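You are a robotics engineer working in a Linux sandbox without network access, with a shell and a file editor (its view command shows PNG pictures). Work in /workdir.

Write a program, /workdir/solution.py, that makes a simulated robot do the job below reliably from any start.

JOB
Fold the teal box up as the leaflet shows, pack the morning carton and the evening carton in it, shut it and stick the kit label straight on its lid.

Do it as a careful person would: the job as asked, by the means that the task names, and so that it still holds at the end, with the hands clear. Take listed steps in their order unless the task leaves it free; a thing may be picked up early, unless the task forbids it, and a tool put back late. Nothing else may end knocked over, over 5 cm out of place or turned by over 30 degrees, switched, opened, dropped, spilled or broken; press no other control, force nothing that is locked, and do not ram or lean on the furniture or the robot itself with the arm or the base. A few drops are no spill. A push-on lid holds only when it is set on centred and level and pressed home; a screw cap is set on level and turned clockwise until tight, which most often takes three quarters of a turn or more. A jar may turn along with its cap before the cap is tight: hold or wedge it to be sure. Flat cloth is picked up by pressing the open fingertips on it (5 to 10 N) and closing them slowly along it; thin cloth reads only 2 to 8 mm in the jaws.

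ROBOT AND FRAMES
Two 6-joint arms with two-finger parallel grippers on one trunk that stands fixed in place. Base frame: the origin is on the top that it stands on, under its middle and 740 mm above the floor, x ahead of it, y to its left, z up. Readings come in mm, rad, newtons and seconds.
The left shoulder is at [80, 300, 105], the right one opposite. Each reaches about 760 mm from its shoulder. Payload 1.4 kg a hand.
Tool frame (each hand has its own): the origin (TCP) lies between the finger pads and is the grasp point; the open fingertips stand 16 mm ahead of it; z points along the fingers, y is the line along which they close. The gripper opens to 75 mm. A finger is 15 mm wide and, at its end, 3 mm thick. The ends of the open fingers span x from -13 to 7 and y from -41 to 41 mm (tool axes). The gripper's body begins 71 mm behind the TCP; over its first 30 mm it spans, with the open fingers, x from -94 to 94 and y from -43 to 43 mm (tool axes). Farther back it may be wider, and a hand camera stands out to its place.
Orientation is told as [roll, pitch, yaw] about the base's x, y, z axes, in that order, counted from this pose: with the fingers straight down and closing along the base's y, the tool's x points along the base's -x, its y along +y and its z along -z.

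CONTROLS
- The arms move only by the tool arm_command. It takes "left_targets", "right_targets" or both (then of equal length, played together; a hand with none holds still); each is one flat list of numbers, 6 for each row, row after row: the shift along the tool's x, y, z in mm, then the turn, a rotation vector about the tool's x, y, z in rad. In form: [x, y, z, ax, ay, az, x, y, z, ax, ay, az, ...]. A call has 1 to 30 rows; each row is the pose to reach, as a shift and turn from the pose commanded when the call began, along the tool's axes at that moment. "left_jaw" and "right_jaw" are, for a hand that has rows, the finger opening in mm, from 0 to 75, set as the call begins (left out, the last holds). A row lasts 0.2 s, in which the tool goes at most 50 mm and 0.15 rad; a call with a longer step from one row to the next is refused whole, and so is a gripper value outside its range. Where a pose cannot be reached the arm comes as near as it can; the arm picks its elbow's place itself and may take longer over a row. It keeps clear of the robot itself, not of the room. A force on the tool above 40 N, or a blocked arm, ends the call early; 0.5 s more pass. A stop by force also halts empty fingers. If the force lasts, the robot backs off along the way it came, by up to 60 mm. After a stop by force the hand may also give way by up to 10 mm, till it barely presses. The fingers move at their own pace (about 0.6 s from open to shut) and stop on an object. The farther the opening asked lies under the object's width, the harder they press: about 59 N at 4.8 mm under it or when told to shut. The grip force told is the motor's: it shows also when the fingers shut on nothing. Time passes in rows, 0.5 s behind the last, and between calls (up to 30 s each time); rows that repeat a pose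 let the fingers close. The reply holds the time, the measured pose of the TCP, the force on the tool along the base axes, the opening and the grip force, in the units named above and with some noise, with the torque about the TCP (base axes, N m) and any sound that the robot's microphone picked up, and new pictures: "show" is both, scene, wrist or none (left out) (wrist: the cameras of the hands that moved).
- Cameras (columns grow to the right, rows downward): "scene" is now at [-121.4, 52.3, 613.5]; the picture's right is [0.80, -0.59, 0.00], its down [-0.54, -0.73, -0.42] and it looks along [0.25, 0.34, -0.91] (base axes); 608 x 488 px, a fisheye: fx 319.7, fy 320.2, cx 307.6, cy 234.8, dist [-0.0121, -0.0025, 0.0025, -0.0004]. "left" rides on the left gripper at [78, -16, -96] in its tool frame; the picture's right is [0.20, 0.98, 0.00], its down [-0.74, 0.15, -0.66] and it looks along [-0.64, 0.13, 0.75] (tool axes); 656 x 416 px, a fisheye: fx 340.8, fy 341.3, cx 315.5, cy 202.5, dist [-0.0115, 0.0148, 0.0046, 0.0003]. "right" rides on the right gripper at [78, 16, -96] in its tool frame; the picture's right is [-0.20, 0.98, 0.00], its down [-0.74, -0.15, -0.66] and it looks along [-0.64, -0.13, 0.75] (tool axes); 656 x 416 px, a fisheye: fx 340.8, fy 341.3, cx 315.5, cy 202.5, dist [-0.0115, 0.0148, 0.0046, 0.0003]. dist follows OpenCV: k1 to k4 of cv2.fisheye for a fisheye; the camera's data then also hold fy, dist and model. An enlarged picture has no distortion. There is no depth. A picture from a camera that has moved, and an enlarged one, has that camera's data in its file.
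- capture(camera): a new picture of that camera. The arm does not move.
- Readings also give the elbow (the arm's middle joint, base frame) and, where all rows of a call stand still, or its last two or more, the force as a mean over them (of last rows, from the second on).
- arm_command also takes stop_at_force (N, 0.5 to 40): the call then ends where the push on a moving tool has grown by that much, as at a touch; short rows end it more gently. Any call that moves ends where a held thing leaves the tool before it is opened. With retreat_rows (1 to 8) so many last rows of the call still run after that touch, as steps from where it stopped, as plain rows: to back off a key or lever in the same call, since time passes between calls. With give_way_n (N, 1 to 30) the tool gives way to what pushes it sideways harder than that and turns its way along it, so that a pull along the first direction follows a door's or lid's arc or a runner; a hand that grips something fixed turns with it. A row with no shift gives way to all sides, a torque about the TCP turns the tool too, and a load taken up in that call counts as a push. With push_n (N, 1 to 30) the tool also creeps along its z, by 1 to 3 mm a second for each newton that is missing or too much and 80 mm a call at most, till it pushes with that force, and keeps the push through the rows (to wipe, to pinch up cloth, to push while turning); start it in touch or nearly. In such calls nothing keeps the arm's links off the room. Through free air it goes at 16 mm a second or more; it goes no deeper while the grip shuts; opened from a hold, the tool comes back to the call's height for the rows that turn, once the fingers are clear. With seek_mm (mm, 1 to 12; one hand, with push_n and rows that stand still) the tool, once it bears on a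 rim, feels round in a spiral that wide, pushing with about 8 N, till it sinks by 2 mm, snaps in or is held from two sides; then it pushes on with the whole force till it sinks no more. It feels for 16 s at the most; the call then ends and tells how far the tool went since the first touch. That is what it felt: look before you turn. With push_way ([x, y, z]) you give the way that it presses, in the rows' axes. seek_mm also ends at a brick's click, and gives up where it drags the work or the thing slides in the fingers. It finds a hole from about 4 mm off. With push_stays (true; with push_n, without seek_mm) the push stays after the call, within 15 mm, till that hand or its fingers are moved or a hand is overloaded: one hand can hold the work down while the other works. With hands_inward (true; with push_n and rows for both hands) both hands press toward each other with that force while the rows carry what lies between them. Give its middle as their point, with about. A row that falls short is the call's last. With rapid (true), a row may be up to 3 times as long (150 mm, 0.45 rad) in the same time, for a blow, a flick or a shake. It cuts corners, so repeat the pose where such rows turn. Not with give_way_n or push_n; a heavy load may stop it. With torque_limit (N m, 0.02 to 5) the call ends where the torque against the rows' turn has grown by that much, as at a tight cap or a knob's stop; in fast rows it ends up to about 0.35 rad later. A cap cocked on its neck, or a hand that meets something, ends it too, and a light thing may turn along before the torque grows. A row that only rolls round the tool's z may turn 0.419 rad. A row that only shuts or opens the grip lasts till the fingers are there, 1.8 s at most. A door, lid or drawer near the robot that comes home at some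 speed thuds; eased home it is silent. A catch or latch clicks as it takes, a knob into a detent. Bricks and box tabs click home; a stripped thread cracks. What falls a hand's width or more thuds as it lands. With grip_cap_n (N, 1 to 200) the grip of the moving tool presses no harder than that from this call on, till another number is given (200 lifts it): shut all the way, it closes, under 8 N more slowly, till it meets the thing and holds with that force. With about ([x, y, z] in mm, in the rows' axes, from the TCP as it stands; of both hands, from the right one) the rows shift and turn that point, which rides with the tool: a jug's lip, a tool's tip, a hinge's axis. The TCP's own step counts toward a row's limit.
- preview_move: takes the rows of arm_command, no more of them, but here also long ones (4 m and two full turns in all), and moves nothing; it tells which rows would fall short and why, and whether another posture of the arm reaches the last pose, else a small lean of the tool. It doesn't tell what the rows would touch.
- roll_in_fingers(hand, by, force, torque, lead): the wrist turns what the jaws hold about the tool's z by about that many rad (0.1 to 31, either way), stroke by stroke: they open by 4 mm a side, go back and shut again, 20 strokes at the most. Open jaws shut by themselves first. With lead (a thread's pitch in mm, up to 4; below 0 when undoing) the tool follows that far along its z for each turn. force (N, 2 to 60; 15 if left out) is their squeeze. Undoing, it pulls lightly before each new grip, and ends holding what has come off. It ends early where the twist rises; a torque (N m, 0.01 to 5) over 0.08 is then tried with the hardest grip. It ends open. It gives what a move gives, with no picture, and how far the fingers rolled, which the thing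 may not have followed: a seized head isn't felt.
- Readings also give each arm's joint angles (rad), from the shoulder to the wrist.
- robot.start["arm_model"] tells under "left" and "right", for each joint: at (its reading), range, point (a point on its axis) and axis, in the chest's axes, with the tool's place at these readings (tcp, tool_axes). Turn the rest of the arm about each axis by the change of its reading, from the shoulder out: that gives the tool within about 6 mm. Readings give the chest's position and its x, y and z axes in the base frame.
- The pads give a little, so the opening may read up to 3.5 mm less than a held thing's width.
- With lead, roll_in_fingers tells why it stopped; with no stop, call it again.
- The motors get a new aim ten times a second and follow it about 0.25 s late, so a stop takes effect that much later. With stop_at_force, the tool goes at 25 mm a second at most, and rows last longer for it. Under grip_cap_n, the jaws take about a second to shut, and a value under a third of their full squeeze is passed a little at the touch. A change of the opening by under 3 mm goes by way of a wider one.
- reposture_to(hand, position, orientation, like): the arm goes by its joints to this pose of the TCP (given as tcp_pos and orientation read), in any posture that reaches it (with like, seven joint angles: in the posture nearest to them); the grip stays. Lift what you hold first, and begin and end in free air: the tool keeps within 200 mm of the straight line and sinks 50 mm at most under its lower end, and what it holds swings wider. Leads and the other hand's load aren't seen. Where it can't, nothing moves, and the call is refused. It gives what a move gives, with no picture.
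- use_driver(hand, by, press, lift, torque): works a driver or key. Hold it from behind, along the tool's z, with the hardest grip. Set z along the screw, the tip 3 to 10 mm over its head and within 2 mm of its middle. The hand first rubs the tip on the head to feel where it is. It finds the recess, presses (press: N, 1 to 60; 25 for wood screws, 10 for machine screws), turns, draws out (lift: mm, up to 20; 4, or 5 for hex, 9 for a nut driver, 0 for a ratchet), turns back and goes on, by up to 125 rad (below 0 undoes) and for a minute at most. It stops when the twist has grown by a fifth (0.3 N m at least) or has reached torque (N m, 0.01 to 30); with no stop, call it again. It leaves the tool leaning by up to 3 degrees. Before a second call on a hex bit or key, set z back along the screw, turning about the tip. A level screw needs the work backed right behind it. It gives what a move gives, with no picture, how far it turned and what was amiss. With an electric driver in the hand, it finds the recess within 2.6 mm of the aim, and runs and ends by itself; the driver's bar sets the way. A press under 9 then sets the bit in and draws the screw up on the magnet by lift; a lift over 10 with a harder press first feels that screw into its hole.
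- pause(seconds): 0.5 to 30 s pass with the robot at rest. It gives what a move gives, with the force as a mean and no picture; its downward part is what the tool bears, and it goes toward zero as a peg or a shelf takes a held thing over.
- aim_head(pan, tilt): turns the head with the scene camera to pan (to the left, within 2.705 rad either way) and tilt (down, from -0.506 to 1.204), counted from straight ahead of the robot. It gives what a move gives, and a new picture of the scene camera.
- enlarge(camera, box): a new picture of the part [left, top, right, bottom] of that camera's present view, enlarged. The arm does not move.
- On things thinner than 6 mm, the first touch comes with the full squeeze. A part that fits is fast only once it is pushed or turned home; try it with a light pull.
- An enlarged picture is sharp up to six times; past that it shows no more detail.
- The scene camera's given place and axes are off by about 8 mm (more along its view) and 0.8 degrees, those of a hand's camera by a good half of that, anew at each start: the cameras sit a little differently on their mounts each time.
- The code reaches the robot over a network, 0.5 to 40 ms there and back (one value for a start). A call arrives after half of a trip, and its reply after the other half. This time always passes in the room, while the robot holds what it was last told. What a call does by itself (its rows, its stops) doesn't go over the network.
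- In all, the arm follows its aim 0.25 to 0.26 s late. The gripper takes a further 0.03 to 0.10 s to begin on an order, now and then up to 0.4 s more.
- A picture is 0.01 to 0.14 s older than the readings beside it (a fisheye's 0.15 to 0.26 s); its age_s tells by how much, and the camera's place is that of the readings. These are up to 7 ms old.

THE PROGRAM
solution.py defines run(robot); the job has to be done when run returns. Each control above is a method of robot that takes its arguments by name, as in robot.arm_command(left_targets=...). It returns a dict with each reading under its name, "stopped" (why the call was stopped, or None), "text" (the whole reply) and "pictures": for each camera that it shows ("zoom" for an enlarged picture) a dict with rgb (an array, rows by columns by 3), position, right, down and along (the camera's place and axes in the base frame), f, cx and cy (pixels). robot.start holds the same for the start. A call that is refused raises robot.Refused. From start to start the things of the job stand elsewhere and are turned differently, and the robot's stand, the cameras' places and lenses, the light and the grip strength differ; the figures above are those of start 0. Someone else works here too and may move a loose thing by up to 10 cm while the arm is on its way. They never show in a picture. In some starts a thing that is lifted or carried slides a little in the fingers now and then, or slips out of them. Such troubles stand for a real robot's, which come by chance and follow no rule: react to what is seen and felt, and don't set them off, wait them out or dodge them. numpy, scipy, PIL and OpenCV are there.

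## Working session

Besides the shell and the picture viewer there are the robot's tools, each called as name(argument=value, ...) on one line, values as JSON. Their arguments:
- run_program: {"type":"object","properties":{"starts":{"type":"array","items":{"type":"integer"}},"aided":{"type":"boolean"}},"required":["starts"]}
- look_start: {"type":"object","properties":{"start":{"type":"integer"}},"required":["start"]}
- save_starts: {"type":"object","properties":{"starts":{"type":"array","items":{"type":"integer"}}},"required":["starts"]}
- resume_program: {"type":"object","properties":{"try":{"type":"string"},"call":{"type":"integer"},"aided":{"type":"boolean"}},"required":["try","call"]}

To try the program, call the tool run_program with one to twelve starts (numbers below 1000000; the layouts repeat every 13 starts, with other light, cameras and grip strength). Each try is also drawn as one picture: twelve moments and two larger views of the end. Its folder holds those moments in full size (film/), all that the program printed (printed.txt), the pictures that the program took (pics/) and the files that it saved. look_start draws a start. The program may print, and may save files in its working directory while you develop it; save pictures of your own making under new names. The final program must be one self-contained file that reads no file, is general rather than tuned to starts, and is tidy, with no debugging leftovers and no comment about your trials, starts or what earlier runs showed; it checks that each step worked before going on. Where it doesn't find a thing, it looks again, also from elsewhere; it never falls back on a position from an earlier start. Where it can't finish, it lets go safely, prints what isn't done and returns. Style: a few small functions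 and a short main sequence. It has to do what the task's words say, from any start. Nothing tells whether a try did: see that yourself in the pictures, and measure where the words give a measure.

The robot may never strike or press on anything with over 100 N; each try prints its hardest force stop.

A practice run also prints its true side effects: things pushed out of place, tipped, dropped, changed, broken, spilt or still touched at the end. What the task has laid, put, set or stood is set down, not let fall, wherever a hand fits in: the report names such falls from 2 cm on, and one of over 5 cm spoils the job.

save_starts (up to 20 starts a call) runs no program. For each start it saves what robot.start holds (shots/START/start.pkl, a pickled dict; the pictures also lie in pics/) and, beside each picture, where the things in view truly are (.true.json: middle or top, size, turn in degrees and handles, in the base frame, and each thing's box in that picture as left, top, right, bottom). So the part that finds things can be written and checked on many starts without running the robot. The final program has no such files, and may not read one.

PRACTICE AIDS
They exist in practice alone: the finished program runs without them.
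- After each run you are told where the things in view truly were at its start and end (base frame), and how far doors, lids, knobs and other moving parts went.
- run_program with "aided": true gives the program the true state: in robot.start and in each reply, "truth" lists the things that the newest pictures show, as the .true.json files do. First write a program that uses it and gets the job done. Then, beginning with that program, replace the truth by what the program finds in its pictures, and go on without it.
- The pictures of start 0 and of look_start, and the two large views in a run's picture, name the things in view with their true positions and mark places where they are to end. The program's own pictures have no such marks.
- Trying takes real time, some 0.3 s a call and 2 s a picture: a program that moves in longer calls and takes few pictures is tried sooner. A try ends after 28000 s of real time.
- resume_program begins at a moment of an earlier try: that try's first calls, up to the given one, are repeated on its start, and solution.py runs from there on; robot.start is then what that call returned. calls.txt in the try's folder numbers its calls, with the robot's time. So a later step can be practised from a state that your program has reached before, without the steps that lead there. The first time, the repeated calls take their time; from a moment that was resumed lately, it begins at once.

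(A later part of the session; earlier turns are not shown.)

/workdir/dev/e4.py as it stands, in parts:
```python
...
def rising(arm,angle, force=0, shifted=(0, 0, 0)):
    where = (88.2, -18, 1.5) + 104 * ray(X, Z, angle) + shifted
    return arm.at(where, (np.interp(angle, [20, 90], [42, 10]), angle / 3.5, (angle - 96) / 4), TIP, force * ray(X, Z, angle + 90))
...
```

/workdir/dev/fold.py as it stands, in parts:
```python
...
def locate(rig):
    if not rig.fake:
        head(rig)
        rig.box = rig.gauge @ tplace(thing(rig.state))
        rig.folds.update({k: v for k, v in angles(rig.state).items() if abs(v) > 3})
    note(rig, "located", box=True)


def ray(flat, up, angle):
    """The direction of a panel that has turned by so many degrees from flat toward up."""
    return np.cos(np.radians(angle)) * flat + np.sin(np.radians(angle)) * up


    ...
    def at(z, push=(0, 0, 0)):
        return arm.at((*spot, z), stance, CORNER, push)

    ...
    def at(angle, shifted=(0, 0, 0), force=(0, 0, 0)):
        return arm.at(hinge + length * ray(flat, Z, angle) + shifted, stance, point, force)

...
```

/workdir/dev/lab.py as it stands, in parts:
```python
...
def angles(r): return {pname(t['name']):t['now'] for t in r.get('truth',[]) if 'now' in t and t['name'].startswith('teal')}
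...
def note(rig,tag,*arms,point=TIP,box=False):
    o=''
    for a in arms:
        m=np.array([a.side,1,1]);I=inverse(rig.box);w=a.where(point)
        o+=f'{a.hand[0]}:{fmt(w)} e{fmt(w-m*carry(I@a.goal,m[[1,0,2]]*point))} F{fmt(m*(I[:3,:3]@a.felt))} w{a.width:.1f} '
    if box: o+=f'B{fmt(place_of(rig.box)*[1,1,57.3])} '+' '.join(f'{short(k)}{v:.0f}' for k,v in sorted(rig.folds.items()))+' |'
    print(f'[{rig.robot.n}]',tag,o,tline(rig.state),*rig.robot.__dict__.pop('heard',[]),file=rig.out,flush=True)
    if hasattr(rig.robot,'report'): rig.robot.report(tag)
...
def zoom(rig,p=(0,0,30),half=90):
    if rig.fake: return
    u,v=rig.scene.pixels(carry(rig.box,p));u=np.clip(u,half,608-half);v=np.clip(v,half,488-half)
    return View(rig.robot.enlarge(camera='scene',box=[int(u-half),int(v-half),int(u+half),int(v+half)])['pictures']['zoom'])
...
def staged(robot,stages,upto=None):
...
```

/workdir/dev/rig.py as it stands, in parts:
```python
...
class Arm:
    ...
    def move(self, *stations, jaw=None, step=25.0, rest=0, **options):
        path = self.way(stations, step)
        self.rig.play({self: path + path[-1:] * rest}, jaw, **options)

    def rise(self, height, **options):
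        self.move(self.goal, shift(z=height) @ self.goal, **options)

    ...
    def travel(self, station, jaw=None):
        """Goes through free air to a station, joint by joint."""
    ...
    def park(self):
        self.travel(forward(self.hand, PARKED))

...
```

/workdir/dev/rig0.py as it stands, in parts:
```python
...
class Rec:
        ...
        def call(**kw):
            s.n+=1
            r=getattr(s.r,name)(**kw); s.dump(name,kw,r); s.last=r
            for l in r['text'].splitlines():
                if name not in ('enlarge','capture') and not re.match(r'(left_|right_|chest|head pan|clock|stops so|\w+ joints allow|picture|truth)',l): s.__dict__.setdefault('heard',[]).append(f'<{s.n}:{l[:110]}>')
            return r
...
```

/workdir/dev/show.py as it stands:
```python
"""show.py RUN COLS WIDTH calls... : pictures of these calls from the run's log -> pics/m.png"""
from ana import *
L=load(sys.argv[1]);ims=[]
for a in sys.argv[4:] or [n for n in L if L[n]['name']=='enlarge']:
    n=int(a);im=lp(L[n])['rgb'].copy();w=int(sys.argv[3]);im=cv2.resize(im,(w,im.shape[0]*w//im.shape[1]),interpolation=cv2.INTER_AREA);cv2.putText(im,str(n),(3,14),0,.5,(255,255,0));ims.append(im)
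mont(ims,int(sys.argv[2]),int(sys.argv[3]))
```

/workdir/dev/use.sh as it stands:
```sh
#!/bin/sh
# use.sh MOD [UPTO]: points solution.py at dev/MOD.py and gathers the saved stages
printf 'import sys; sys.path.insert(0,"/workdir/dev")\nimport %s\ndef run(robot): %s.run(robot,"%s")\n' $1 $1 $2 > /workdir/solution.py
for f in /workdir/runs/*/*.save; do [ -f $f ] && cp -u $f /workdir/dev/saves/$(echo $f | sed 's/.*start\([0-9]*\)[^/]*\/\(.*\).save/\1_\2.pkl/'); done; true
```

resume_program(try="039_start10", call=254, aided=true)

```text
start 10: the program ran to its end; ended at 592 s after 12 calls; force stops 0; side effects: none; picture: runs/040_start10/film.png
truly, at the start (base frame, mm): teal box middle [262.0, -20.0, 2.0], turned 93.0 degrees; morning carton middle [205.0, -449.0, 9.0], turned 78.0 degrees; teal box inside top [258.0, -20.0, 3.0], turned 93.0 degrees; evening carton middle [261.0, -321.0, 9.0], turned 141.0 degrees; kit label middle [266.0, 375.0, 75.0], turned 127.0 degrees; label feeder middle [234.0, 351.0, 38.0], turned 127.0 degrees; teal box left inner wall middle [273.0, -202.0, 2.0], turned to -0.0 degrees (shut 90.0, open 0.0); teal box left wall top middle [271.0, -170.0, 2.0], turned to -0.0 degrees (shut 90.0, open 0.0); teal box left front ear middle [348.0, -122.0, 2.0], turned to -0.0 degrees (shut 90.0, open 0.0); teal box right inner wall middle [251.0, 163.0, 2.0], turned to -0.0 degrees (shut 90.0, open 0.0); teal box left outer wall middle [269.0, -138.0, 2.0], turned to -0.0 degrees (shut 90.0, open 0.0); teal box right front ear middle [335.0, 92.0, 2.0], turned to -0.0 degrees (shut 90.0, open 0.0); teal box right wall top middle [253.0, 131.0, 2.0], turned to -0.0 degrees (shut 90.0, open 0.0); teal box right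 outer wall middle [255.0, 98.0, 2.0], turned to -0.0 degrees (shut 90.0, open 0.0); teal box left back ear middle [189.0, -132.0, 2.0], turned to 0.0 degrees (shut 90.0, open 0.0); teal box front wall middle [342.0, -15.0, 2.0], turned to 0.0 degrees (shut 90.0, open 0.0)
truly, at the end (base frame, mm): teal box middle [272.0, 4.0, 2.0], turned -90.0 degrees; morning carton middle [205.0, -449.0, 9.0], turned 78.0 degrees; teal box inside top [276.0, 4.0, 3.0], turned -90.0 degrees; evening carton middle [261.0, -321.0, 9.0], turned 141.0 degrees; kit label middle [266.0, 375.0, 75.0], turned 127.0 degrees; label feeder middle [234.0, 351.0, 38.0], turned 127.0 degrees; teal box left inner wall middle [271.0, 186.0, 3.0], turned to 0.1 degrees (shut 90.0, open 0.0); teal box right lid wing middle [340.0, -94.0, 110.0], turned to -0.4 degrees (shut 90.0, open 0.0); teal box left lid wing middle [339.0, 103.0, 110.0], turned to -1.4 degrees (shut 90.0, open 0.0); teal box left wall top middle [271.0, 154.0, 2.0], turned to 0.3 degrees (shut 90.0, open 0.0); teal box right wall top middle [273.0, -82.0, 62.0], turned to 69.9 degrees (shut 90.0, open 0.0); teal box left outer wall middle [271.0, 122.0, 2.0], turned to 0.6 degrees (shut 90.0, open 0.0); teal box left back ear middle [305.0, 91.0, 32.0], turned to 85.2 degrees (shut 90.0, open 0.0); teal box right back ear middle [306.0, -81.0, 32.0], turned to 89.4 degrees (shut 90.0, open 0.0); teal box right outer wall middle [273.0, -85.0, 31.0], turned to 89.7 degrees (shut 90.0, open 0.0); teal box right inner wall middle [273.0, -77.0, 34.0], turned to 107.9 degrees (shut 90.0, open 0.0)
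truly, parts that move: teal box left inner wall turns from 90 (shut) to 0 (open) degrees: -0 at the start, -0 to 0.1 on the way, 0.1 at the end; teal box left wall top turns from 90 (shut) to 0 (open) degrees: -0 at the start, -0 to 0.4 on the way, 0.3 at the end; teal box left front ear turns from 90 (shut) to 0 (open) degrees: -0 at the start, -0 to 85.5 on the way, 85.5 at the end; teal box right inner wall turns from 90 (shut) to 0 (open) degrees: -0 at the start, -0 to 109.3 on the way, 107.9 at the end; teal box left outer wall turns from 90 (shut) to 0 (open) degrees: -0 at the start, -0 to 0.9 on the way, 0.6 at the end; teal box right front ear turns from 90 (shut) to 0 (open) degrees: -0 at the start, -0 to 90 on the way, 89.6 at the end; teal box right wall top turns from 90 (shut) to 0 (open) degrees: -0 at the start, -0 to 97.4 on the way, 69.9 at the end; teal box right outer wall turns from 90 (shut) to 0 (open) degrees: -0 at the start, -0 to 90.4 on the way, 89.7 at the end
```

```bash
cd /workdir/dev; cat ../runs/040*/out.txt; python3 show.py 040 3 500
```

```text
=== call 254 t=561.1 next: end
[255] up r:(83.7 -7.6 83.0) e(1.0 0.4 0.6) F(-0.2 -0.2 1.3) w35.7  box[268,-4,2]-86/0 lBE84 lFE84 rBE90 rFE90 rI109 rO90 rT70
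[257] located B(270.0 -7.2 -86.6) B85 F91 lBE84 lFE84 rBE83 rFE90 rI108 rO90 rT70 | box[268,-4,2]-86/0 B85 F91 lBE84 lFE84 rI108 rT70
[259] paddle off l:(57.4 5.6 91.6) e(-0.3 0.6 2.8) F(-1.3 0.4 -1.1) w0.3  box[268,-4,2]-86/0 B82 F81 lBE85 lFE86 rT70
[262] located B(274.0 0.8 -90.6) B85 F91 lBE85 lFE84 rBE89 rFE90 rI108 rO90 rT70 | box[272,4,2]-90/0 lBE85 rBE89 rI108 rO90 rT70
[265] located B(274.0 0.8 -90.6) B85 F91 lBE85 lFE84 rBE89 rFE90 rI108 rO90 rT70 | box[272,4,2]-90/0 lBE85 rBE89 rI108 rO90 rT70
=== call 266 t=592.1 next: end2
```

View /workdir/pics/m.png

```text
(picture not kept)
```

```bash
cd /workdir/dev; cat > e5.py <<'E'
from e4 import *
def press(rig):
    arm,holder=rig.arms['right'],rig.arms['left']
    arm.rise(70);note(rig,'up',arm)
    def top(z,f=0,x=81.5): return arm.at((x,-5,z),(15,20,60),TIP,-f*Z)
    arm.move(top(80),jaw=0,rest=3)
    zoom(rig,(80,0,5),14)
    arm.move(top(70),top(65),top(64,3),step=5,rest=1);note(rig,'3',arm)
    zoom(rig,(80,0,40),35)
    for f in (8,14,22):
        arm.move(top(63,f),rest=3);note(rig,f'{f}',arm)
    zoom(rig,(80,0,5),14)
    arm.move(top(64),top(80));note(rig,'off',arm)
    zoom(rig,(80,0,5),14)
def run(robot,upto=None): staged(robot,[('end',press),('end2',0)],upto)
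E
sh use.sh e5 end2
```

```text
(no output)
```

resume_program(try="039_start10", call=254, aided=true)

```text
start 10: the program ran to its end; ended at 576 s after 11 calls; force stops 0; side effects: tk box left front ear is still touched; tk box left back ear is still touched; picture: runs/041_start10/film.png
truly, at the start (base frame, mm): teal box middle [262.0, -20.0, 2.0], turned 93.0 degrees; morning carton middle [205.0, -449.0, 9.0], turned 78.0 degrees; teal box inside top [258.0, -20.0, 3.0], turned 93.0 degrees; evening carton middle [261.0, -321.0, 9.0], turned 141.0 degrees; kit label middle [266.0, 375.0, 75.0], turned 127.0 degrees; label feeder middle [234.0, 351.0, 38.0], turned 127.0 degrees; teal box left inner wall middle [273.0, -202.0, 2.0], turned to -0.0 degrees (shut 90.0, open 0.0); teal box left wall top middle [271.0, -170.0, 2.0], turned to -0.0 degrees (shut 90.0, open 0.0); teal box left front ear middle [348.0, -122.0, 2.0], turned to -0.0 degrees (shut 90.0, open 0.0); teal box right inner wall middle [251.0, 163.0, 2.0], turned to -0.0 degrees (shut 90.0, open 0.0); teal box left outer wall middle [269.0, -138.0, 2.0], turned to -0.0 degrees (shut 90.0, open 0.0); teal box right front ear middle [335.0, 92.0, 2.0], turned to -0.0 degrees (shut 90.0, open 0.0); teal box right wall top middle [253.0, 131.0, 2.0], turned to -0.0 degrees (shut 90.0, open 0.0); teal box right outer wall middle [255.0, 98.0, 2.0], turned to -0.0 degrees (shut 90.0, open 0.0); teal box left back ear middle [189.0, -132.0, 2.0], turned to 0.0 degrees (shut 90.0, open 0.0); teal box front wall middle [342.0, -15.0, 2.0], turned to 0.0 degrees (shut 90.0, open 0.0)
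truly, at the end (base frame, mm): teal box middle [268.0, -4.0, 2.0], turned -86.0 degrees; morning carton middle [205.0, -449.0, 9.0], turned 78.0 degrees; teal box inside top [272.0, -4.0, 3.0], turned -86.0 degrees; evening carton middle [261.0, -321.0, 9.0], turned 141.0 degrees; kit label middle [266.0, 375.0, 75.0], turned 127.0 degrees; teal box right wall top middle [274.0, -89.0, 62.0], turned to 70.2 degrees (shut 90.0, open 0.0); teal box left back ear middle [294.0, 85.0, 31.0], turned to 84.2 degrees (shut 90.0, open 0.0); teal box left front ear middle [233.0, 81.0, 29.0], turned to 84.2 degrees (shut 90.0, open 0.0); teal box right inner wall middle [274.0, -85.0, 34.0], turned to 107.4 degrees (shut 90.0, open 0.0); teal box left outer wall middle [260.0, 114.0, 2.0], turned to 0.8 degrees (shut 90.0, open 0.0); teal box right outer wall middle [274.0, -92.0, 31.0], turned to 89.7 degrees (shut 90.0, open 0.0); teal box right front ear middle [245.0, -91.0, 29.0], turned to 89.5 degrees (shut 90.0, open 0.0); teal box right lid wing middle [336.0, -98.0, 110.0], turned to -0.4 degrees (shut 90.0, open 0.0); teal box right back ear middle [305.0, -87.0, 31.0], turned to 89.5 degrees (shut 90.0, open 0.0); teal box left lid wing middle [322.0, 98.0, 110.0], turned to 0.1 degrees (shut 90.0, open 0.0); teal box left wall top middle [258.0, 146.0, 2.0], turned to 0.3 degrees (shut 90.0, open 0.0)
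truly, parts that move: teal box left inner wall turns from 90 (shut) to 0 (open) degrees: -0 at the start, -0 to -0 on the way, -0 at the end; teal box left wall top turns from 90 (shut) to 0 (open) degrees: -0 at the start, -0 to 0.3 on the way, 0.3 at the end; teal box left front ear turns from 90 (shut) to 0 (open) degrees: -0 at the start, -0 to 84.2 on the way, 84.2 at the end; teal box right inner wall turns from 90 (shut) to 0 (open) degrees: -0 at the start, -0 to 108.7 on the way, 107.4 at the end; teal box left outer wall turns from 90 (shut) to 0 (open) degrees: -0 at the start, -0 to 0.9 on the way, 0.8 at the end; teal box right front ear turns from 90 (shut) to 0 (open) degrees: -0 at the start, -0 to 89.5 on the way, 89.5 at the end; teal box right wall top turns from 90 (shut) to 0 (open) degrees: -0 at the start, -0 to 70.5 on the way, 70.2 at the end; teal box right outer wall turns from 90 (shut) to 0 (open) degrees: -0 at the start, -0 to 89.8 on the way, 89.7 at the end
```

```bash
cd /workdir/dev; cat ../runs/041*/out.txt; python3 show.py 041 4 400
```

```text
=== call 254 t=561.1 next: end
[255] up r:(83.7 -7.6 83.0) e(1.0 0.4 0.6) F(-0.2 -0.2 1.3) w35.7  box[268,-4,2]-86/0 B85 lBE84 lFE84 rBE90 rI109 rO90 rT70
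[258] 3 r:(81.8 -6.2 65.2) e(0.3 -1.2 1.2) F(-0.3 0.6 -3.8) w0.2  box[268,-4,2]-86/0 lBE84 lFE84 rBE90 rFE90 rI108 rO90 rT70
[260] 8 r:(81.5 -5.8 65.4) e(0.0 -0.8 2.4) F(-0.4 0.8 -9.0) w0.2  box[268,-4,2]-86/0 lBE84 lFE84 rBE90 rFE90 rI108 rO90 rT70
[261] 14 r:(80.2 -5.7 65.7) e(-1.3 -0.7 2.7) F(-0.2 0.9 -15.2) w0.2  box[268,-4,2]-86/0 lBE84 lFE84 rBE90 rFE90 rI108 rO90 rT70
[262] 22 r:(82.8 -6.8 61.5) e(1.3 -1.8 -1.5) F(0.3 -0.1 -20.4) w0.2  box[268,-4,2]-86/0 lBE84 lFE84 rBE89 rFE90 rI107 rO90 rT70
[264] off r:(81.8 -6.6 80.9) e(0.3 -1.6 0.9) F(-0.2 0.4 -0.7) w0.2  box[268,-4,2]-86/0 lBE84 lFE84 rBE90 rFE90 rI107 rO90 rT70
=== call 265 t=575.6 next: end2
```

View /workdir/pics/m.png

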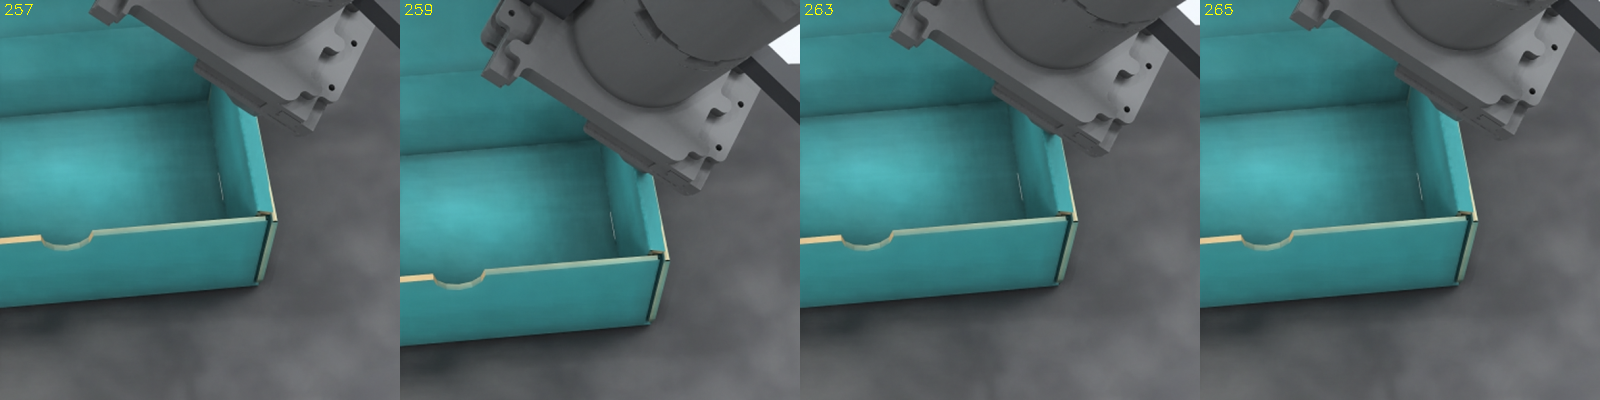

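```bash
cd /workdir/dev; cat > e5.py <<'E'
from e4 import *
def press(rig):
    arm,holder=rig.arms['right'],rig.arms['left']
    def n(t):
        a=angles(rig.state);note(rig,t+f' g{rig.state["right_gripper_force"]} '+' '.join(f"{a.get('right '+k,0):.1f}" for k in ('outer','top','inner')),arm)
    for jaw in (11,10.4,9.8,9.2,8.6,8,7,5):
        rig.call('arm_command',right_targets=[0.]*72,right_jaw=jaw);n(f'jaw {jaw}')
        if angles(rig.state).get('right top',0)>80: break
    rig.call('arm_command',right_targets=[0.]*24,right_jaw=30);n('open')
    arm.rise(70);n('up');arm.park()
    zoom(rig,(80,0,5),14)
def run(robot,upto=None): staged(robot,[('end',press),('end2',0)],upto)
E
sh use.sh e5 end2
```

```text
(no output)
```

resume_program(try="039_start10", call=254, aided=true)

```text
start 10: the program ran to its end; ended at 591 s after 12 calls; force stops 0; side effects: none; picture: runs/042_start10/film.png
truly, at the start (base frame, mm): teal box middle [262.0, -20.0, 2.0], turned 93.0 degrees; morning carton middle [205.0, -449.0, 9.0], turned 78.0 degrees; teal box inside top [258.0, -20.0, 3.0], turned 93.0 degrees; evening carton middle [261.0, -321.0, 9.0], turned 141.0 degrees; kit label middle [266.0, 375.0, 75.0], turned 127.0 degrees; label feeder middle [234.0, 351.0, 38.0], turned 127.0 degrees; teal box left inner wall middle [273.0, -202.0, 2.0], turned to -0.0 degrees (shut 90.0, open 0.0); teal box left wall top middle [271.0, -170.0, 2.0], turned to -0.0 degrees (shut 90.0, open 0.0); teal box left front ear middle [348.0, -122.0, 2.0], turned to -0.0 degrees (shut 90.0, open 0.0); teal box right inner wall middle [251.0, 163.0, 2.0], turned to -0.0 degrees (shut 90.0, open 0.0); teal box left outer wall middle [269.0, -138.0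, 2.0], turned to -0.0 degrees (shut 90.0, open 0.0); teal box right front ear middle [335.0, 92.0, 2.0], turned to -0.0 degrees (shut 90.0, open 0.0); teal box right wall top middle [253.0, 131.0, 2.0], turned to -0.0 degrees (shut 90.0, open 0.0); teal box right outer wall middle [255.0, 98.0, 2.0], turned to -0.0 degrees (shut 90.0, open 0.0); teal box left back ear middle [189.0, -132.0, 2.0], turned to 0.0 degrees (shut 90.0, open 0.0); teal box front wall middle [342.0, -15.0, 2.0], turned to 0.0 degrees (shut 90.0, open 0.0)
truly, at the end (base frame, mm): teal box middle [268.0, -3.0, 2.0], turned -86.0 degrees; morning carton middle [205.0, -449.0, 9.0], turned 78.0 degrees; teal box inside top [272.0, -3.0, 3.0], turned -86.0 degrees; evening carton middle [261.0, -321.0, 9.0], turned 141.0 degrees; kit label middle [266.0, 375.0, 75.0], turned 127.0 degrees; teal box left back ear middle [294.0, 86.0, 32.0], turned to 84.5 degrees (shut 90.0, open 0.0); teal box left front ear middle [228.0, 81.0, 33.0], turned to 85.0 degrees (shut 90.0, open 0.0); teal box left outer wall middle [259.0, 114.0, 2.0], turned to 0.5 degrees (shut 90.0, open 0.0); teal box left lid wing middle [327.0, 100.0, 110.0], turned to 0.1 degrees (shut 90.0, open 0.0); teal box back wall middle [323.0, 1.0, 31.0], turned to 82.1 degrees (shut 90.0, open 0.0); teal box left wall top middle [256.0, 147.0, 2.0], turned to 0.3 degrees (shut 90.0, open 0.0); teal box front wall middle [212.0, -8.0, 30.0], turned to 81.7 degrees (shut 90.0, open 0.0); teal box lid middle [334.0, 2.0, 109.0], turned to -0.3 degrees (shut 90.0, open 0.0); teal box left inner wall middle [254.0, 179.0, 3.0], turned to 0.1 degrees (shut 90.0, open 0.0); teal box right inner wall middle [274.0, -84.0, 34.0], turned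 to 104.3 degrees (shut 90.0, open 0.0); teal box right wall top middle [274.0, -88.0, 61.0], turned to 74.7 degrees (shut 90.0, open 0.0)
truly, parts that move: teal box left inner wall turns from 90 (shut) to 0 (open) degrees: -0 at the start, -0 to 0.1 on the way, 0.1 at the end; teal box left wall top turns from 90 (shut) to 0 (open) degrees: -0 at the start, -0 to 0.3 on the way, 0.3 at the end; teal box left front ear turns from 90 (shut) to 0 (open) degrees: -0 at the start, -0 to 85 on the way, 85 at the end; teal box right inner wall turns from 90 (shut) to 0 (open) degrees: -0 at the start, -0 to 108.7 on the way, 104.3 at the end; teal box left outer wall turns from 90 (shut) to 0 (open) degrees: -0 at the start, -0 to 0.9 on the way, 0.5 at the end; teal box right front ear turns from 90 (shut) to 0 (open) degrees: -0 at the start, -0 to -0 on the way, -0 at the end; teal box right wall top turns from 90 (shut) to 0 (open) degrees: -0 at the start, -0 to 76.8 on the way, 74.7 at the end; teal box right outer wall turns from 90 (shut) to 0 (open) degrees: -0 at the start, -0 to 90.3 on the way, 90.3 at the end
```

```bash
cd /workdir/dev; cat ../runs/042*/out.txt
```

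```text
=== call 254 t=561.1 next: end
[255] jaw 11 g1.3 89.9 70.2 108.6 r:(84.9 -9.3 10.0) e(2.2 -1.3 -2.3) F(0.3 -1.2 2.3) w11.1  box[268,-4,1]-86/0 B85 F91 lBE84 lFE84 rBE90 rI109 rO90 rT70
[256] jaw 10.4 g0.8 89.7 76.8 103.2 r:(84.8 -9.2 9.9) e(2.1 -1.2 -2.4) F(0.4 -1.2 1.9) w10.2  box[268,-4,2]-86/0 B82 F81 lBE84 lFE85 rBE89 rI103 rO90 rT77 <256:stopped in row 7 (right hand): the held thing left the tool; the commanded pose is now the measured one>
[257] jaw 9.8 g3.7 89.8 76.3 103.9 r:(84.8 -9.0 10.0) e(2.1 -1.0 -2.3) F(0.3 -1.1 1.9) w9.9  box[268,-3,2]-86/0 B82 F82 lBE84 lFE85 rBE89 rI104 rO90 rT76
[258] jaw 9.2 g3.7 89.8 76.3 104.0 r:(84.8 -9.0 10.0) e(2.1 -1.0 -2.3) F(0.3 -1.1 1.9) w9.9  box[268,-3,2]-86/0 B82 F82 lBE84 lFE85 rBE89 rI104 rO90 rT76
[259] jaw 8.6 g0.7 90.2 75.2 104.8 r:(84.2 -9.4 10.2) e(1.5 -1.4 -2.1) F(0.4 -1.1 2.0) w10.0  box[268,-3,2]-86/0 B82 F82 lBE84 lFE85 rBE90 rI105 rO90 rT75 <259:stopped in row 12 (right hand): the held thing left the tool; the commanded pose is now the measured one>
[260] jaw 8 g27.0 90.3 75.1 105.2 r:(84.3 -9.1 10.5) e(1.6 -1.1 -1.9) F(0.4 -1.1 1.7) w8.8  box[268,-3,2]-86/0 B82 F82 lBE84 lFE85 rBE90 rI105 rO90 rT75
[261] jaw 7 g27.2 90.3 75.0 105.3 r:(84.2 -9.0 10.6) e(1.5 -1.0 -1.8) F(0.4 -1.0 1.7) w8.8  box[268,-3,2]-86/0 B82 F82 lBE84 lFE85 rBE90 rI105 rO90 rT75
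[262] jaw 5 g27.1 90.3 75.0 105.3 r:(84.0 -9.0 10.6) e(1.3 -1.0 -1.8) F(0.5 -1.1 2.0) w8.8  box[268,-3,2]-86/0 B82 F82 lBE84 lFE85 rBE90 rI105 rO90 rT75
[263] open g0.0 90.3 74.7 104.3 r:(84.0 -8.9 10.7) e(1.3 -0.9 -1.7) F(0.5 -1.1 2.0) w29.9  box[268,-3,2]-86/0 B82 F82 lBE84 lFE85 rBE90 rI104 rO90 rT75
[264] up g0.0 90.3 74.7 104.3 r:(80.9 -5.2 84.6) e(-1.8 2.8 2.2) F(0.2 -0.7 1.3) w29.9  box[268,-3,2]-86/0 B82 lBE84 lFE85 rBE90 rI104 rO90 rT75
=== call 266 t=591.2 next: end2
```

```bash
cd /workdir/dev; cat > e5.py <<'E'
from e4 import *
def press(rig):
    arm,holder=rig.arms['right'],rig.arms['left']
    def n(t):
        a=angles(rig.state);note(rig,t+' '+' '.join(f"{a.get('right '+k,0):.1f}" for k in ('outer','top','inner')),arm)
    def top(z,f=0,x=81.5): return arm.at((x,-5,z),(15,20,60),TIP,-f*Z)
    holder.rise(50);holder.park();locate(rig)
    arm.travel(top(85),jaw=0)
    arm.move(top(70),top(65),top(64,3),step=5,rest=1);n('3')
    for f in (6,10,15,22):
        arm.move(top(62.5,f),rest=5);n(f'{f}')
    arm.move(top(64),top(80));n('off')
    arm.park();locate(rig)
    zoom(rig,(80,0,30),40)
def run(robot,upto=None): staged(robot,[('end2',press),('end3',0)],upto)
E
sh use.sh e5 end3
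```

```text
(no output)
```

resume_program(try="042_start10", call=266, aided=true)

```text
start 10: the program ran to its end; ended at 628 s after 14 calls; force stops 0; side effects: none; picture: runs/043_start10/film.png
truly, at the start (base frame, mm): teal box middle [262.0, -20.0, 2.0], turned 93.0 degrees; morning carton middle [205.0, -449.0, 9.0], turned 78.0 degrees; teal box inside top [258.0, -20.0, 3.0], turned 93.0 degrees; evening carton middle [261.0, -321.0, 9.0], turned 141.0 degrees; kit label middle [266.0, 375.0, 75.0], turned 127.0 degrees; label feeder middle [234.0, 351.0, 38.0], turned 127.0 degrees; teal box left inner wall middle [273.0, -202.0, 2.0], turned to -0.0 degrees (shut 90.0, open 0.0); teal box left wall top middle [271.0, -170.0, 2.0], turned to -0.0 degrees (shut 90.0, open 0.0); teal box left front ear middle [348.0, -122.0, 2.0], turned to -0.0 degrees (shut 90.0, open 0.0); teal box right inner wall middle [251.0, 163.0, 2.0], turned to -0.0 degrees (shut 90.0, open 0.0); teal box left outer wall middle [269.0, -138.0, 2.0], turned to -0.0 degrees (shut 90.0, open 0.0); teal box right front ear middle [335.0, 92.0, 2.0], turned to -0.0 degrees (shut 90.0, open 0.0); teal box right wall top middle [253.0, 131.0, 2.0], turned to -0.0 degrees (shut 90.0, open 0.0); teal box right outer wall middle [255.0, 98.0, 2.0], turned to -0.0 degrees (shut 90.0, open 0.0); teal box left back ear middle [189.0, -132.0, 2.0], turned to 0.0 degrees (shut 90.0, open 0.0); teal box front wall middle [342.0, -15.0, 2.0], turned to 0.0 degrees (shut 90.0, open 0.0)
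truly, at the end (base frame, mm): teal box middle [268.0, -3.0, 2.0], turned -86.0 degrees; morning carton middle [205.0, -449.0, 9.0], turned 78.0 degrees; teal box inside top [272.0, -3.0, 3.0], turned -86.0 degrees; evening carton middle [261.0, -321.0, 9.0], turned 141.0 degrees; kit label middle [266.0, 375.0, 75.0], turned 127.0 degrees; label feeder middle [234.0, 351.0, 38.0], turned 127.0 degrees; teal box right lid wing middle [342.0, -96.0, 110.0], turned to -0.4 degrees (shut 90.0, open 0.0); teal box right wall top middle [275.0, -88.0, 61.0], turned to 80.0 degrees (shut 90.0, open 0.0); teal box left inner wall middle [254.0, 179.0, 3.0], turned to 0.0 degrees (shut 90.0, open 0.0); teal box left lid wing middle [326.0, 100.0, 110.0], turned to 0.1 degrees (shut 90.0, open 0.0); teal box right outer wall middle [275.0, -92.0, 31.0], turned to 89.5 degrees (shut 90.0, open 0.0); teal box right back ear middle [307.0, -86.0, 32.0], turned to 89.4 degrees (shut 90.0, open 0.0); teal box right inner wall middle [274.0, -85.0, 33.0], turned to 99.2 degrees (shut 90.0, open 0.0); teal box right front ear middle [242.0, -91.0, 32.0], turned to 89.4 degrees (shut 90.0, open 0.0); teal box left wall top middle [256.0, 147.0, 2.0], turned to 0.3 degrees (shut 90.0, open 0.0); teal box tuck flap middle [344.0, 3.0, 184.0], turned to 0.0 degrees (shut 90.0, open 0.0)
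truly, parts that move: teal box left inner wall turns from 90 (shut) to 0 (open) degrees: -0 at the start, -0 to 0.1 on the way, 0 at the end; teal box left wall top turns from 90 (shut) to 0 (open) degrees: -0 at the start, -0 to 0.3 on the way, 0.3 at the end; teal box left front ear turns from 90 (shut) to 0 (open) degrees: -0 at the start, -0 to 85 on the way, 85 at the end; teal box right inner wall turns from 90 (shut) to 0 (open) degrees: -0 at the start, -0 to 108.7 on the way, 99.2 at the end; teal box left outer wall turns from 90 (shut) to 0 (open) degrees: -0 at the start, -0 to 0.9 on the way, 0.5 at the end; teal box right front ear turns from 90 (shut) to 0 (open) degrees: -0 at the start, -0 to 89.8 on the way, 89.4 at the end; teal box right wall top turns from 90 (shut) to 0 (open) degrees: -0 at the start, -0 to 80 on the way, 80 at the end; teal box right outer wall turns from 90 (shut) to 0 (open) degrees: -0 at the start, -0 to 90.3 on the way, 89.5 at the end
```

```bash
cd /workdir/dev; cat ../runs/043*/out.txt; python3 show.py 043 1 600
```

```text
=== call 266 t=591.2 next: end2
[270] located B(270.0 -6.2 -86.6) B90 F90 lBE88 lFE84 rBE90 rFE90 rI104 rO90 rT75 | box[268,-3,2]-86/0 rBE90 rFE90 rI104 rO90 rT75
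[272] 3 90.1 74.4 104.7 r:(82.0 -1.7 65.3) e(0.5 3.3 1.3) F(-0.1 -0.5 -2.6) w0.0  box[268,-3,2]-86/0 B82 F82 lFE85 rBE90 rFE90 rI105 rO90 rT74
[273] 6 90.0 74.9 104.2 r:(81.8 -1.6 65.4) e(0.3 3.4 2.9) F(-0.4 -0.0 -6.5) w0.0  box[268,-3,2]-86/0 B82 F82 lFE85 rBE90 rFE90 rI104 rO90 rT75
[274] 10 90.0 76.2 103.0 r:(81.3 -1.0 65.5) e(-0.2 4.0 3.0) F(-0.2 -0.2 -10.0) w0.0  box[268,-3,2]-86/0 B82 F82 lFE85 rBE90 rFE90 rI103 rO90 rT76
[275] 15 90.0 78.0 101.1 r:(80.7 -0.8 65.7) e(-0.8 4.2 3.2) F(-0.2 0.0 -15.3) w0.0  box[268,-3,2]-86/0 B82 F82 lFE85 rBE90 rFE90 rI101 rO90 rT78
[276] 22 89.8 80.0 99.2 r:(83.2 -1.8 61.0) e(1.7 3.2 -1.5) F(0.4 -1.0 -19.3) w0.0  box[268,-3,2]-86/0 B82 F82 lFE85 rBE90 rFE90 rI99 rO90 rT80 <276:heard: click>
[277] off 89.5 80.0 99.2 r:(81.4 -0.2 83.0) e(-0.1 4.8 3.0) F(-0.1 -0.7 -0.4) w0.0  box[268,-3,2]-86/0 B82 F82 lFE85 rBE89 rFE89 rI99 rO90 rT80
[279] located B(270.0 -6.2 -86.6) B90 F90 lBE88 lFE84 rBE89 rFE89 rI99 rO90 rT80 | box[268,-3,2]-86/0 rBE89 rFE89 rI99 rO90 rT80
=== call 280 t=628.4 next: end3
```

View /workdir/pics/m.png

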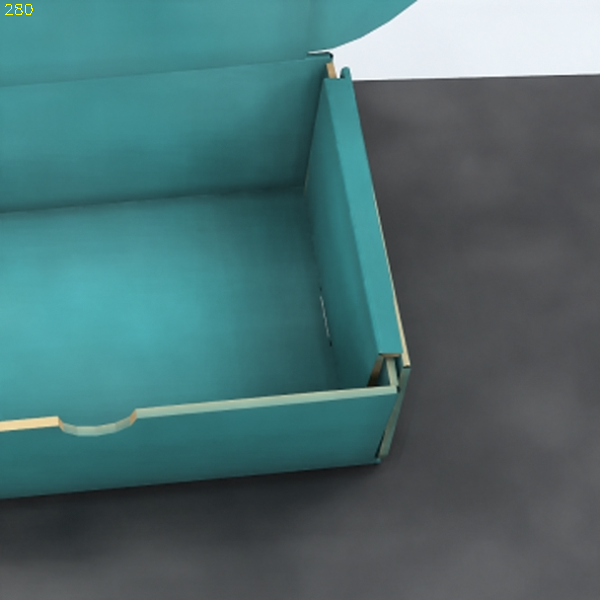

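```bash
cd /workdir/dev
cat > e5.py <<'E'
from e4 import *
def roll(rig,arm=None):
    arm=arm or rig.arms['right']
    def rolling(angle, force=0, jaw=0):
        where = (88, -8, 60.6) + 46 * ray(X, Z, angle) - 4 * ray(X, Z, angle + 90)
        return arm.at(where, (12, 28, 0), (0.5, jaw / 2, 16), force * ray(X, Z, angle + 90)-0.3*X)
    def closing(depth,lean,jaw,force=1.5,down=0):
        return arm.at((89.7+depth*np.tan(np.radians(max(0,-lean-2))),-8,60.6-depth),(lean,28,0),(0.5,-jaw/2,16),-force*X-down*Z)
    def n(t,point=TIP):
        a=angles(rig.state);note(rig,t+f' g{rig.state[arm.hand+"_gripper_force"]} '+' '.join(f"{a.get(arm.hand+' '+k,0):.1f}" for k in ('outer','top','inner')),arm,point=point)
    arm.travel(rising(arm,40,shifted=30*X+30*Z),jaw=1)
    arm.move(*[rising(arm,angle, 0.7) for angle in range(40,95,10)])
    arm.move(*[rolling(a,1.4) for a in range(95,150,6)])
    arm.move(rolling(155,1.4,20),rolling(160,1.4,45),*[rolling(a,1.4,60) for a in range(165,190,4)],jaw=60)
    rig.folds.update({arm.hand+' outer':90,arm.hand+' top':90})
    arm.move(closing(13,12,46),jaw=46,rest=2)
    arm.move(closing(18,12,46),rest=2);n('18')
    rig.call('pause',seconds=9)
    rig.folds[arm.hand+' inner']=90
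    arm.move(closing(26,4,46),closing(38,-3,46,1,4),step=8)
    arm.move(closing(44,-3,38,0.5,3),jaw=38);n('38')
    arm.move(closing(46,-1,10.3,0,2),jaw=10.3,grip_cap_n=25);n('shut')
    for _ in range(3): rig.call('pause',seconds=1);n('pause')
    arm.move(closing(46,0,10.3,0),jaw=30,rest=1);n('open')
    arm.move(closing(-25,0,10.3,0))
    def top(z,f=0): return arm.at((80.5,-5,z),(66,25,0),(-4,-4.3,2),(0.1*f,0,-f))
    arm.travel(top(85),jaw=1)
    arm.move(top(70),top(65),top(63,2),step=5,rest=1);n('2',(-4,-4.3,2))
    for f in (6,10,15,20):
        arm.move(top(62,f),rest=4);n(f'{f}',(-4,-4.3,2))
    arm.move(top(63),top(85));n('off')
    arm.travel(closing(-25,0,10.3,0),jaw=30)
def run(robot,upto=None): staged(robot,[('roll',roll),('clamp',0)],upto)
E
sh use.sh e5 clamp
```

```text
(no output)
```

resume_program(try="034_start10", call=240, aided=true)

```text
start 10: the program ran to its end; ended at 592 s after 24 calls; force stops 0; side effects: tk box left front ear is still touched; tk box left back ear is still touched; picture: runs/044_start10/film.png
truly, at the start (base frame, mm): teal box middle [262.0, -20.0, 2.0], turned 93.0 degrees; morning carton middle [205.0, -449.0, 9.0], turned 78.0 degrees; teal box inside top [258.0, -20.0, 3.0], turned 93.0 degrees; evening carton middle [261.0, -321.0, 9.0], turned 141.0 degrees; kit label middle [266.0, 375.0, 75.0], turned 127.0 degrees; label feeder middle [234.0, 351.0, 38.0], turned 127.0 degrees; teal box left inner wall middle [273.0, -202.0, 2.0], turned to -0.0 degrees (shut 90.0, open 0.0); teal box left wall top middle [271.0, -170.0, 2.0], turned to -0.0 degrees (shut 90.0, open 0.0); teal box left front ear middle [348.0, -122.0, 2.0], turned to -0.0 degrees (shut 90.0, open 0.0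); teal box right inner wall middle [251.0, 163.0, 2.0], turned to -0.0 degrees (shut 90.0, open 0.0); teal box left outer wall middle [269.0, -138.0, 2.0], turned to -0.0 degrees (shut 90.0, open 0.0); teal box right front ear middle [335.0, 92.0, 2.0], turned to -0.0 degrees (shut 90.0, open 0.0); teal box right wall top middle [253.0, 131.0, 2.0], turned to -0.0 degrees (shut 90.0, open 0.0); teal box right outer wall middle [255.0, 98.0, 2.0], turned to -0.0 degrees (shut 90.0, open 0.0); teal box left back ear middle [189.0, -132.0, 2.0], turned to 0.0 degrees (shut 90.0, open 0.0); teal box front wall middle [342.0, -15.0, 2.0], turned to 0.0 degrees (shut 90.0, open 0.0)
truly, at the end (base frame, mm): teal box middle [268.0, -4.0, 2.0], turned -86.0 degrees; morning carton middle [205.0, -449.0, 9.0], turned 78.0 degrees; teal box inside top [272.0, -4.0, 3.0], turned -86.0 degrees; evening carton middle [261.0, -321.0, 9.0], turned 141.0 degrees; kit label middle [266.0, 375.0, 75.0], turned 127.0 degrees; teal box left back ear middle [293.0, 85.0, 31.0], turned to 83.9 degrees (shut 90.0, open 0.0); teal box left front ear middle [233.0, 81.0, 29.0], turned to 84.1 degrees (shut 90.0, open 0.0); teal box right inner wall middle [274.0, -98.0, 61.0], turned to 58.3 degrees (shut 90.0, open 0.0); teal box right wall top middle [276.0, -127.0, 52.0], turned to 56.8 degrees (shut 90.0, open 0.0); teal box left outer wall middle [260.0, 113.0, 2.0], turned to 0.8 degrees (shut 90.0, open 0.0); teal box right front ear middle [245.0, -91.0, 29.0], turned to 89.2 degrees (shut 90.0, open 0.0); teal box right outer wall middle [275.0, -111.0, 25.0], turned to 52.0 degrees (shut 90.0, open 0.0); teal box right lid wing middle [335.0, -98.0, 110.0], turned to -0.4 degrees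 (shut 90.0, open 0.0); teal box right back ear middle [305.0, -90.0, 32.0], turned to 82.7 degrees (shut 90.0, open 0.0); teal box left lid wing middle [322.0, 98.0, 110.0], turned to 0.1 degrees (shut 90.0, open 0.0); teal box left wall top middle [258.0, 146.0, 2.0], turned to 0.3 degrees (shut 90.0, open 0.0)
truly, parts that move: teal box left inner wall turns from 90 (shut) to 0 (open) degrees: -0 at the start, -0 to 0.1 on the way, 0.1 at the end; teal box left wall top turns from 90 (shut) to 0 (open) degrees: -0 at the start, -0 to 0.4 on the way, 0.3 at the end; teal box left front ear turns from 90 (shut) to 0 (open) degrees: -0 at the start, -0 to 84.2 on the way, 84.1 at the end; teal box right inner wall turns from 90 (shut) to 0 (open) degrees: -0 at the start, -0 to 108.4 on the way, 58.3 at the end; teal box left outer wall turns from 90 (shut) to 0 (open) degrees: -0 at the start, -0 to 0.8 on the way, 0.8 at the end; teal box right front ear turns from 90 (shut) to 0 (open) degrees: -0 at the start, -0 to 90.1 on the way, 89.2 at the end; teal box right wall top turns from 90 (shut) to 0 (open) degrees: -0 at the start, -0 to 97.3 on the way, 56.8 at the end; teal box right outer wall turns from 90 (shut) to 0 (open) degrees: -0 at the start, -0 to 90.4 on the way, 52 at the end
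```

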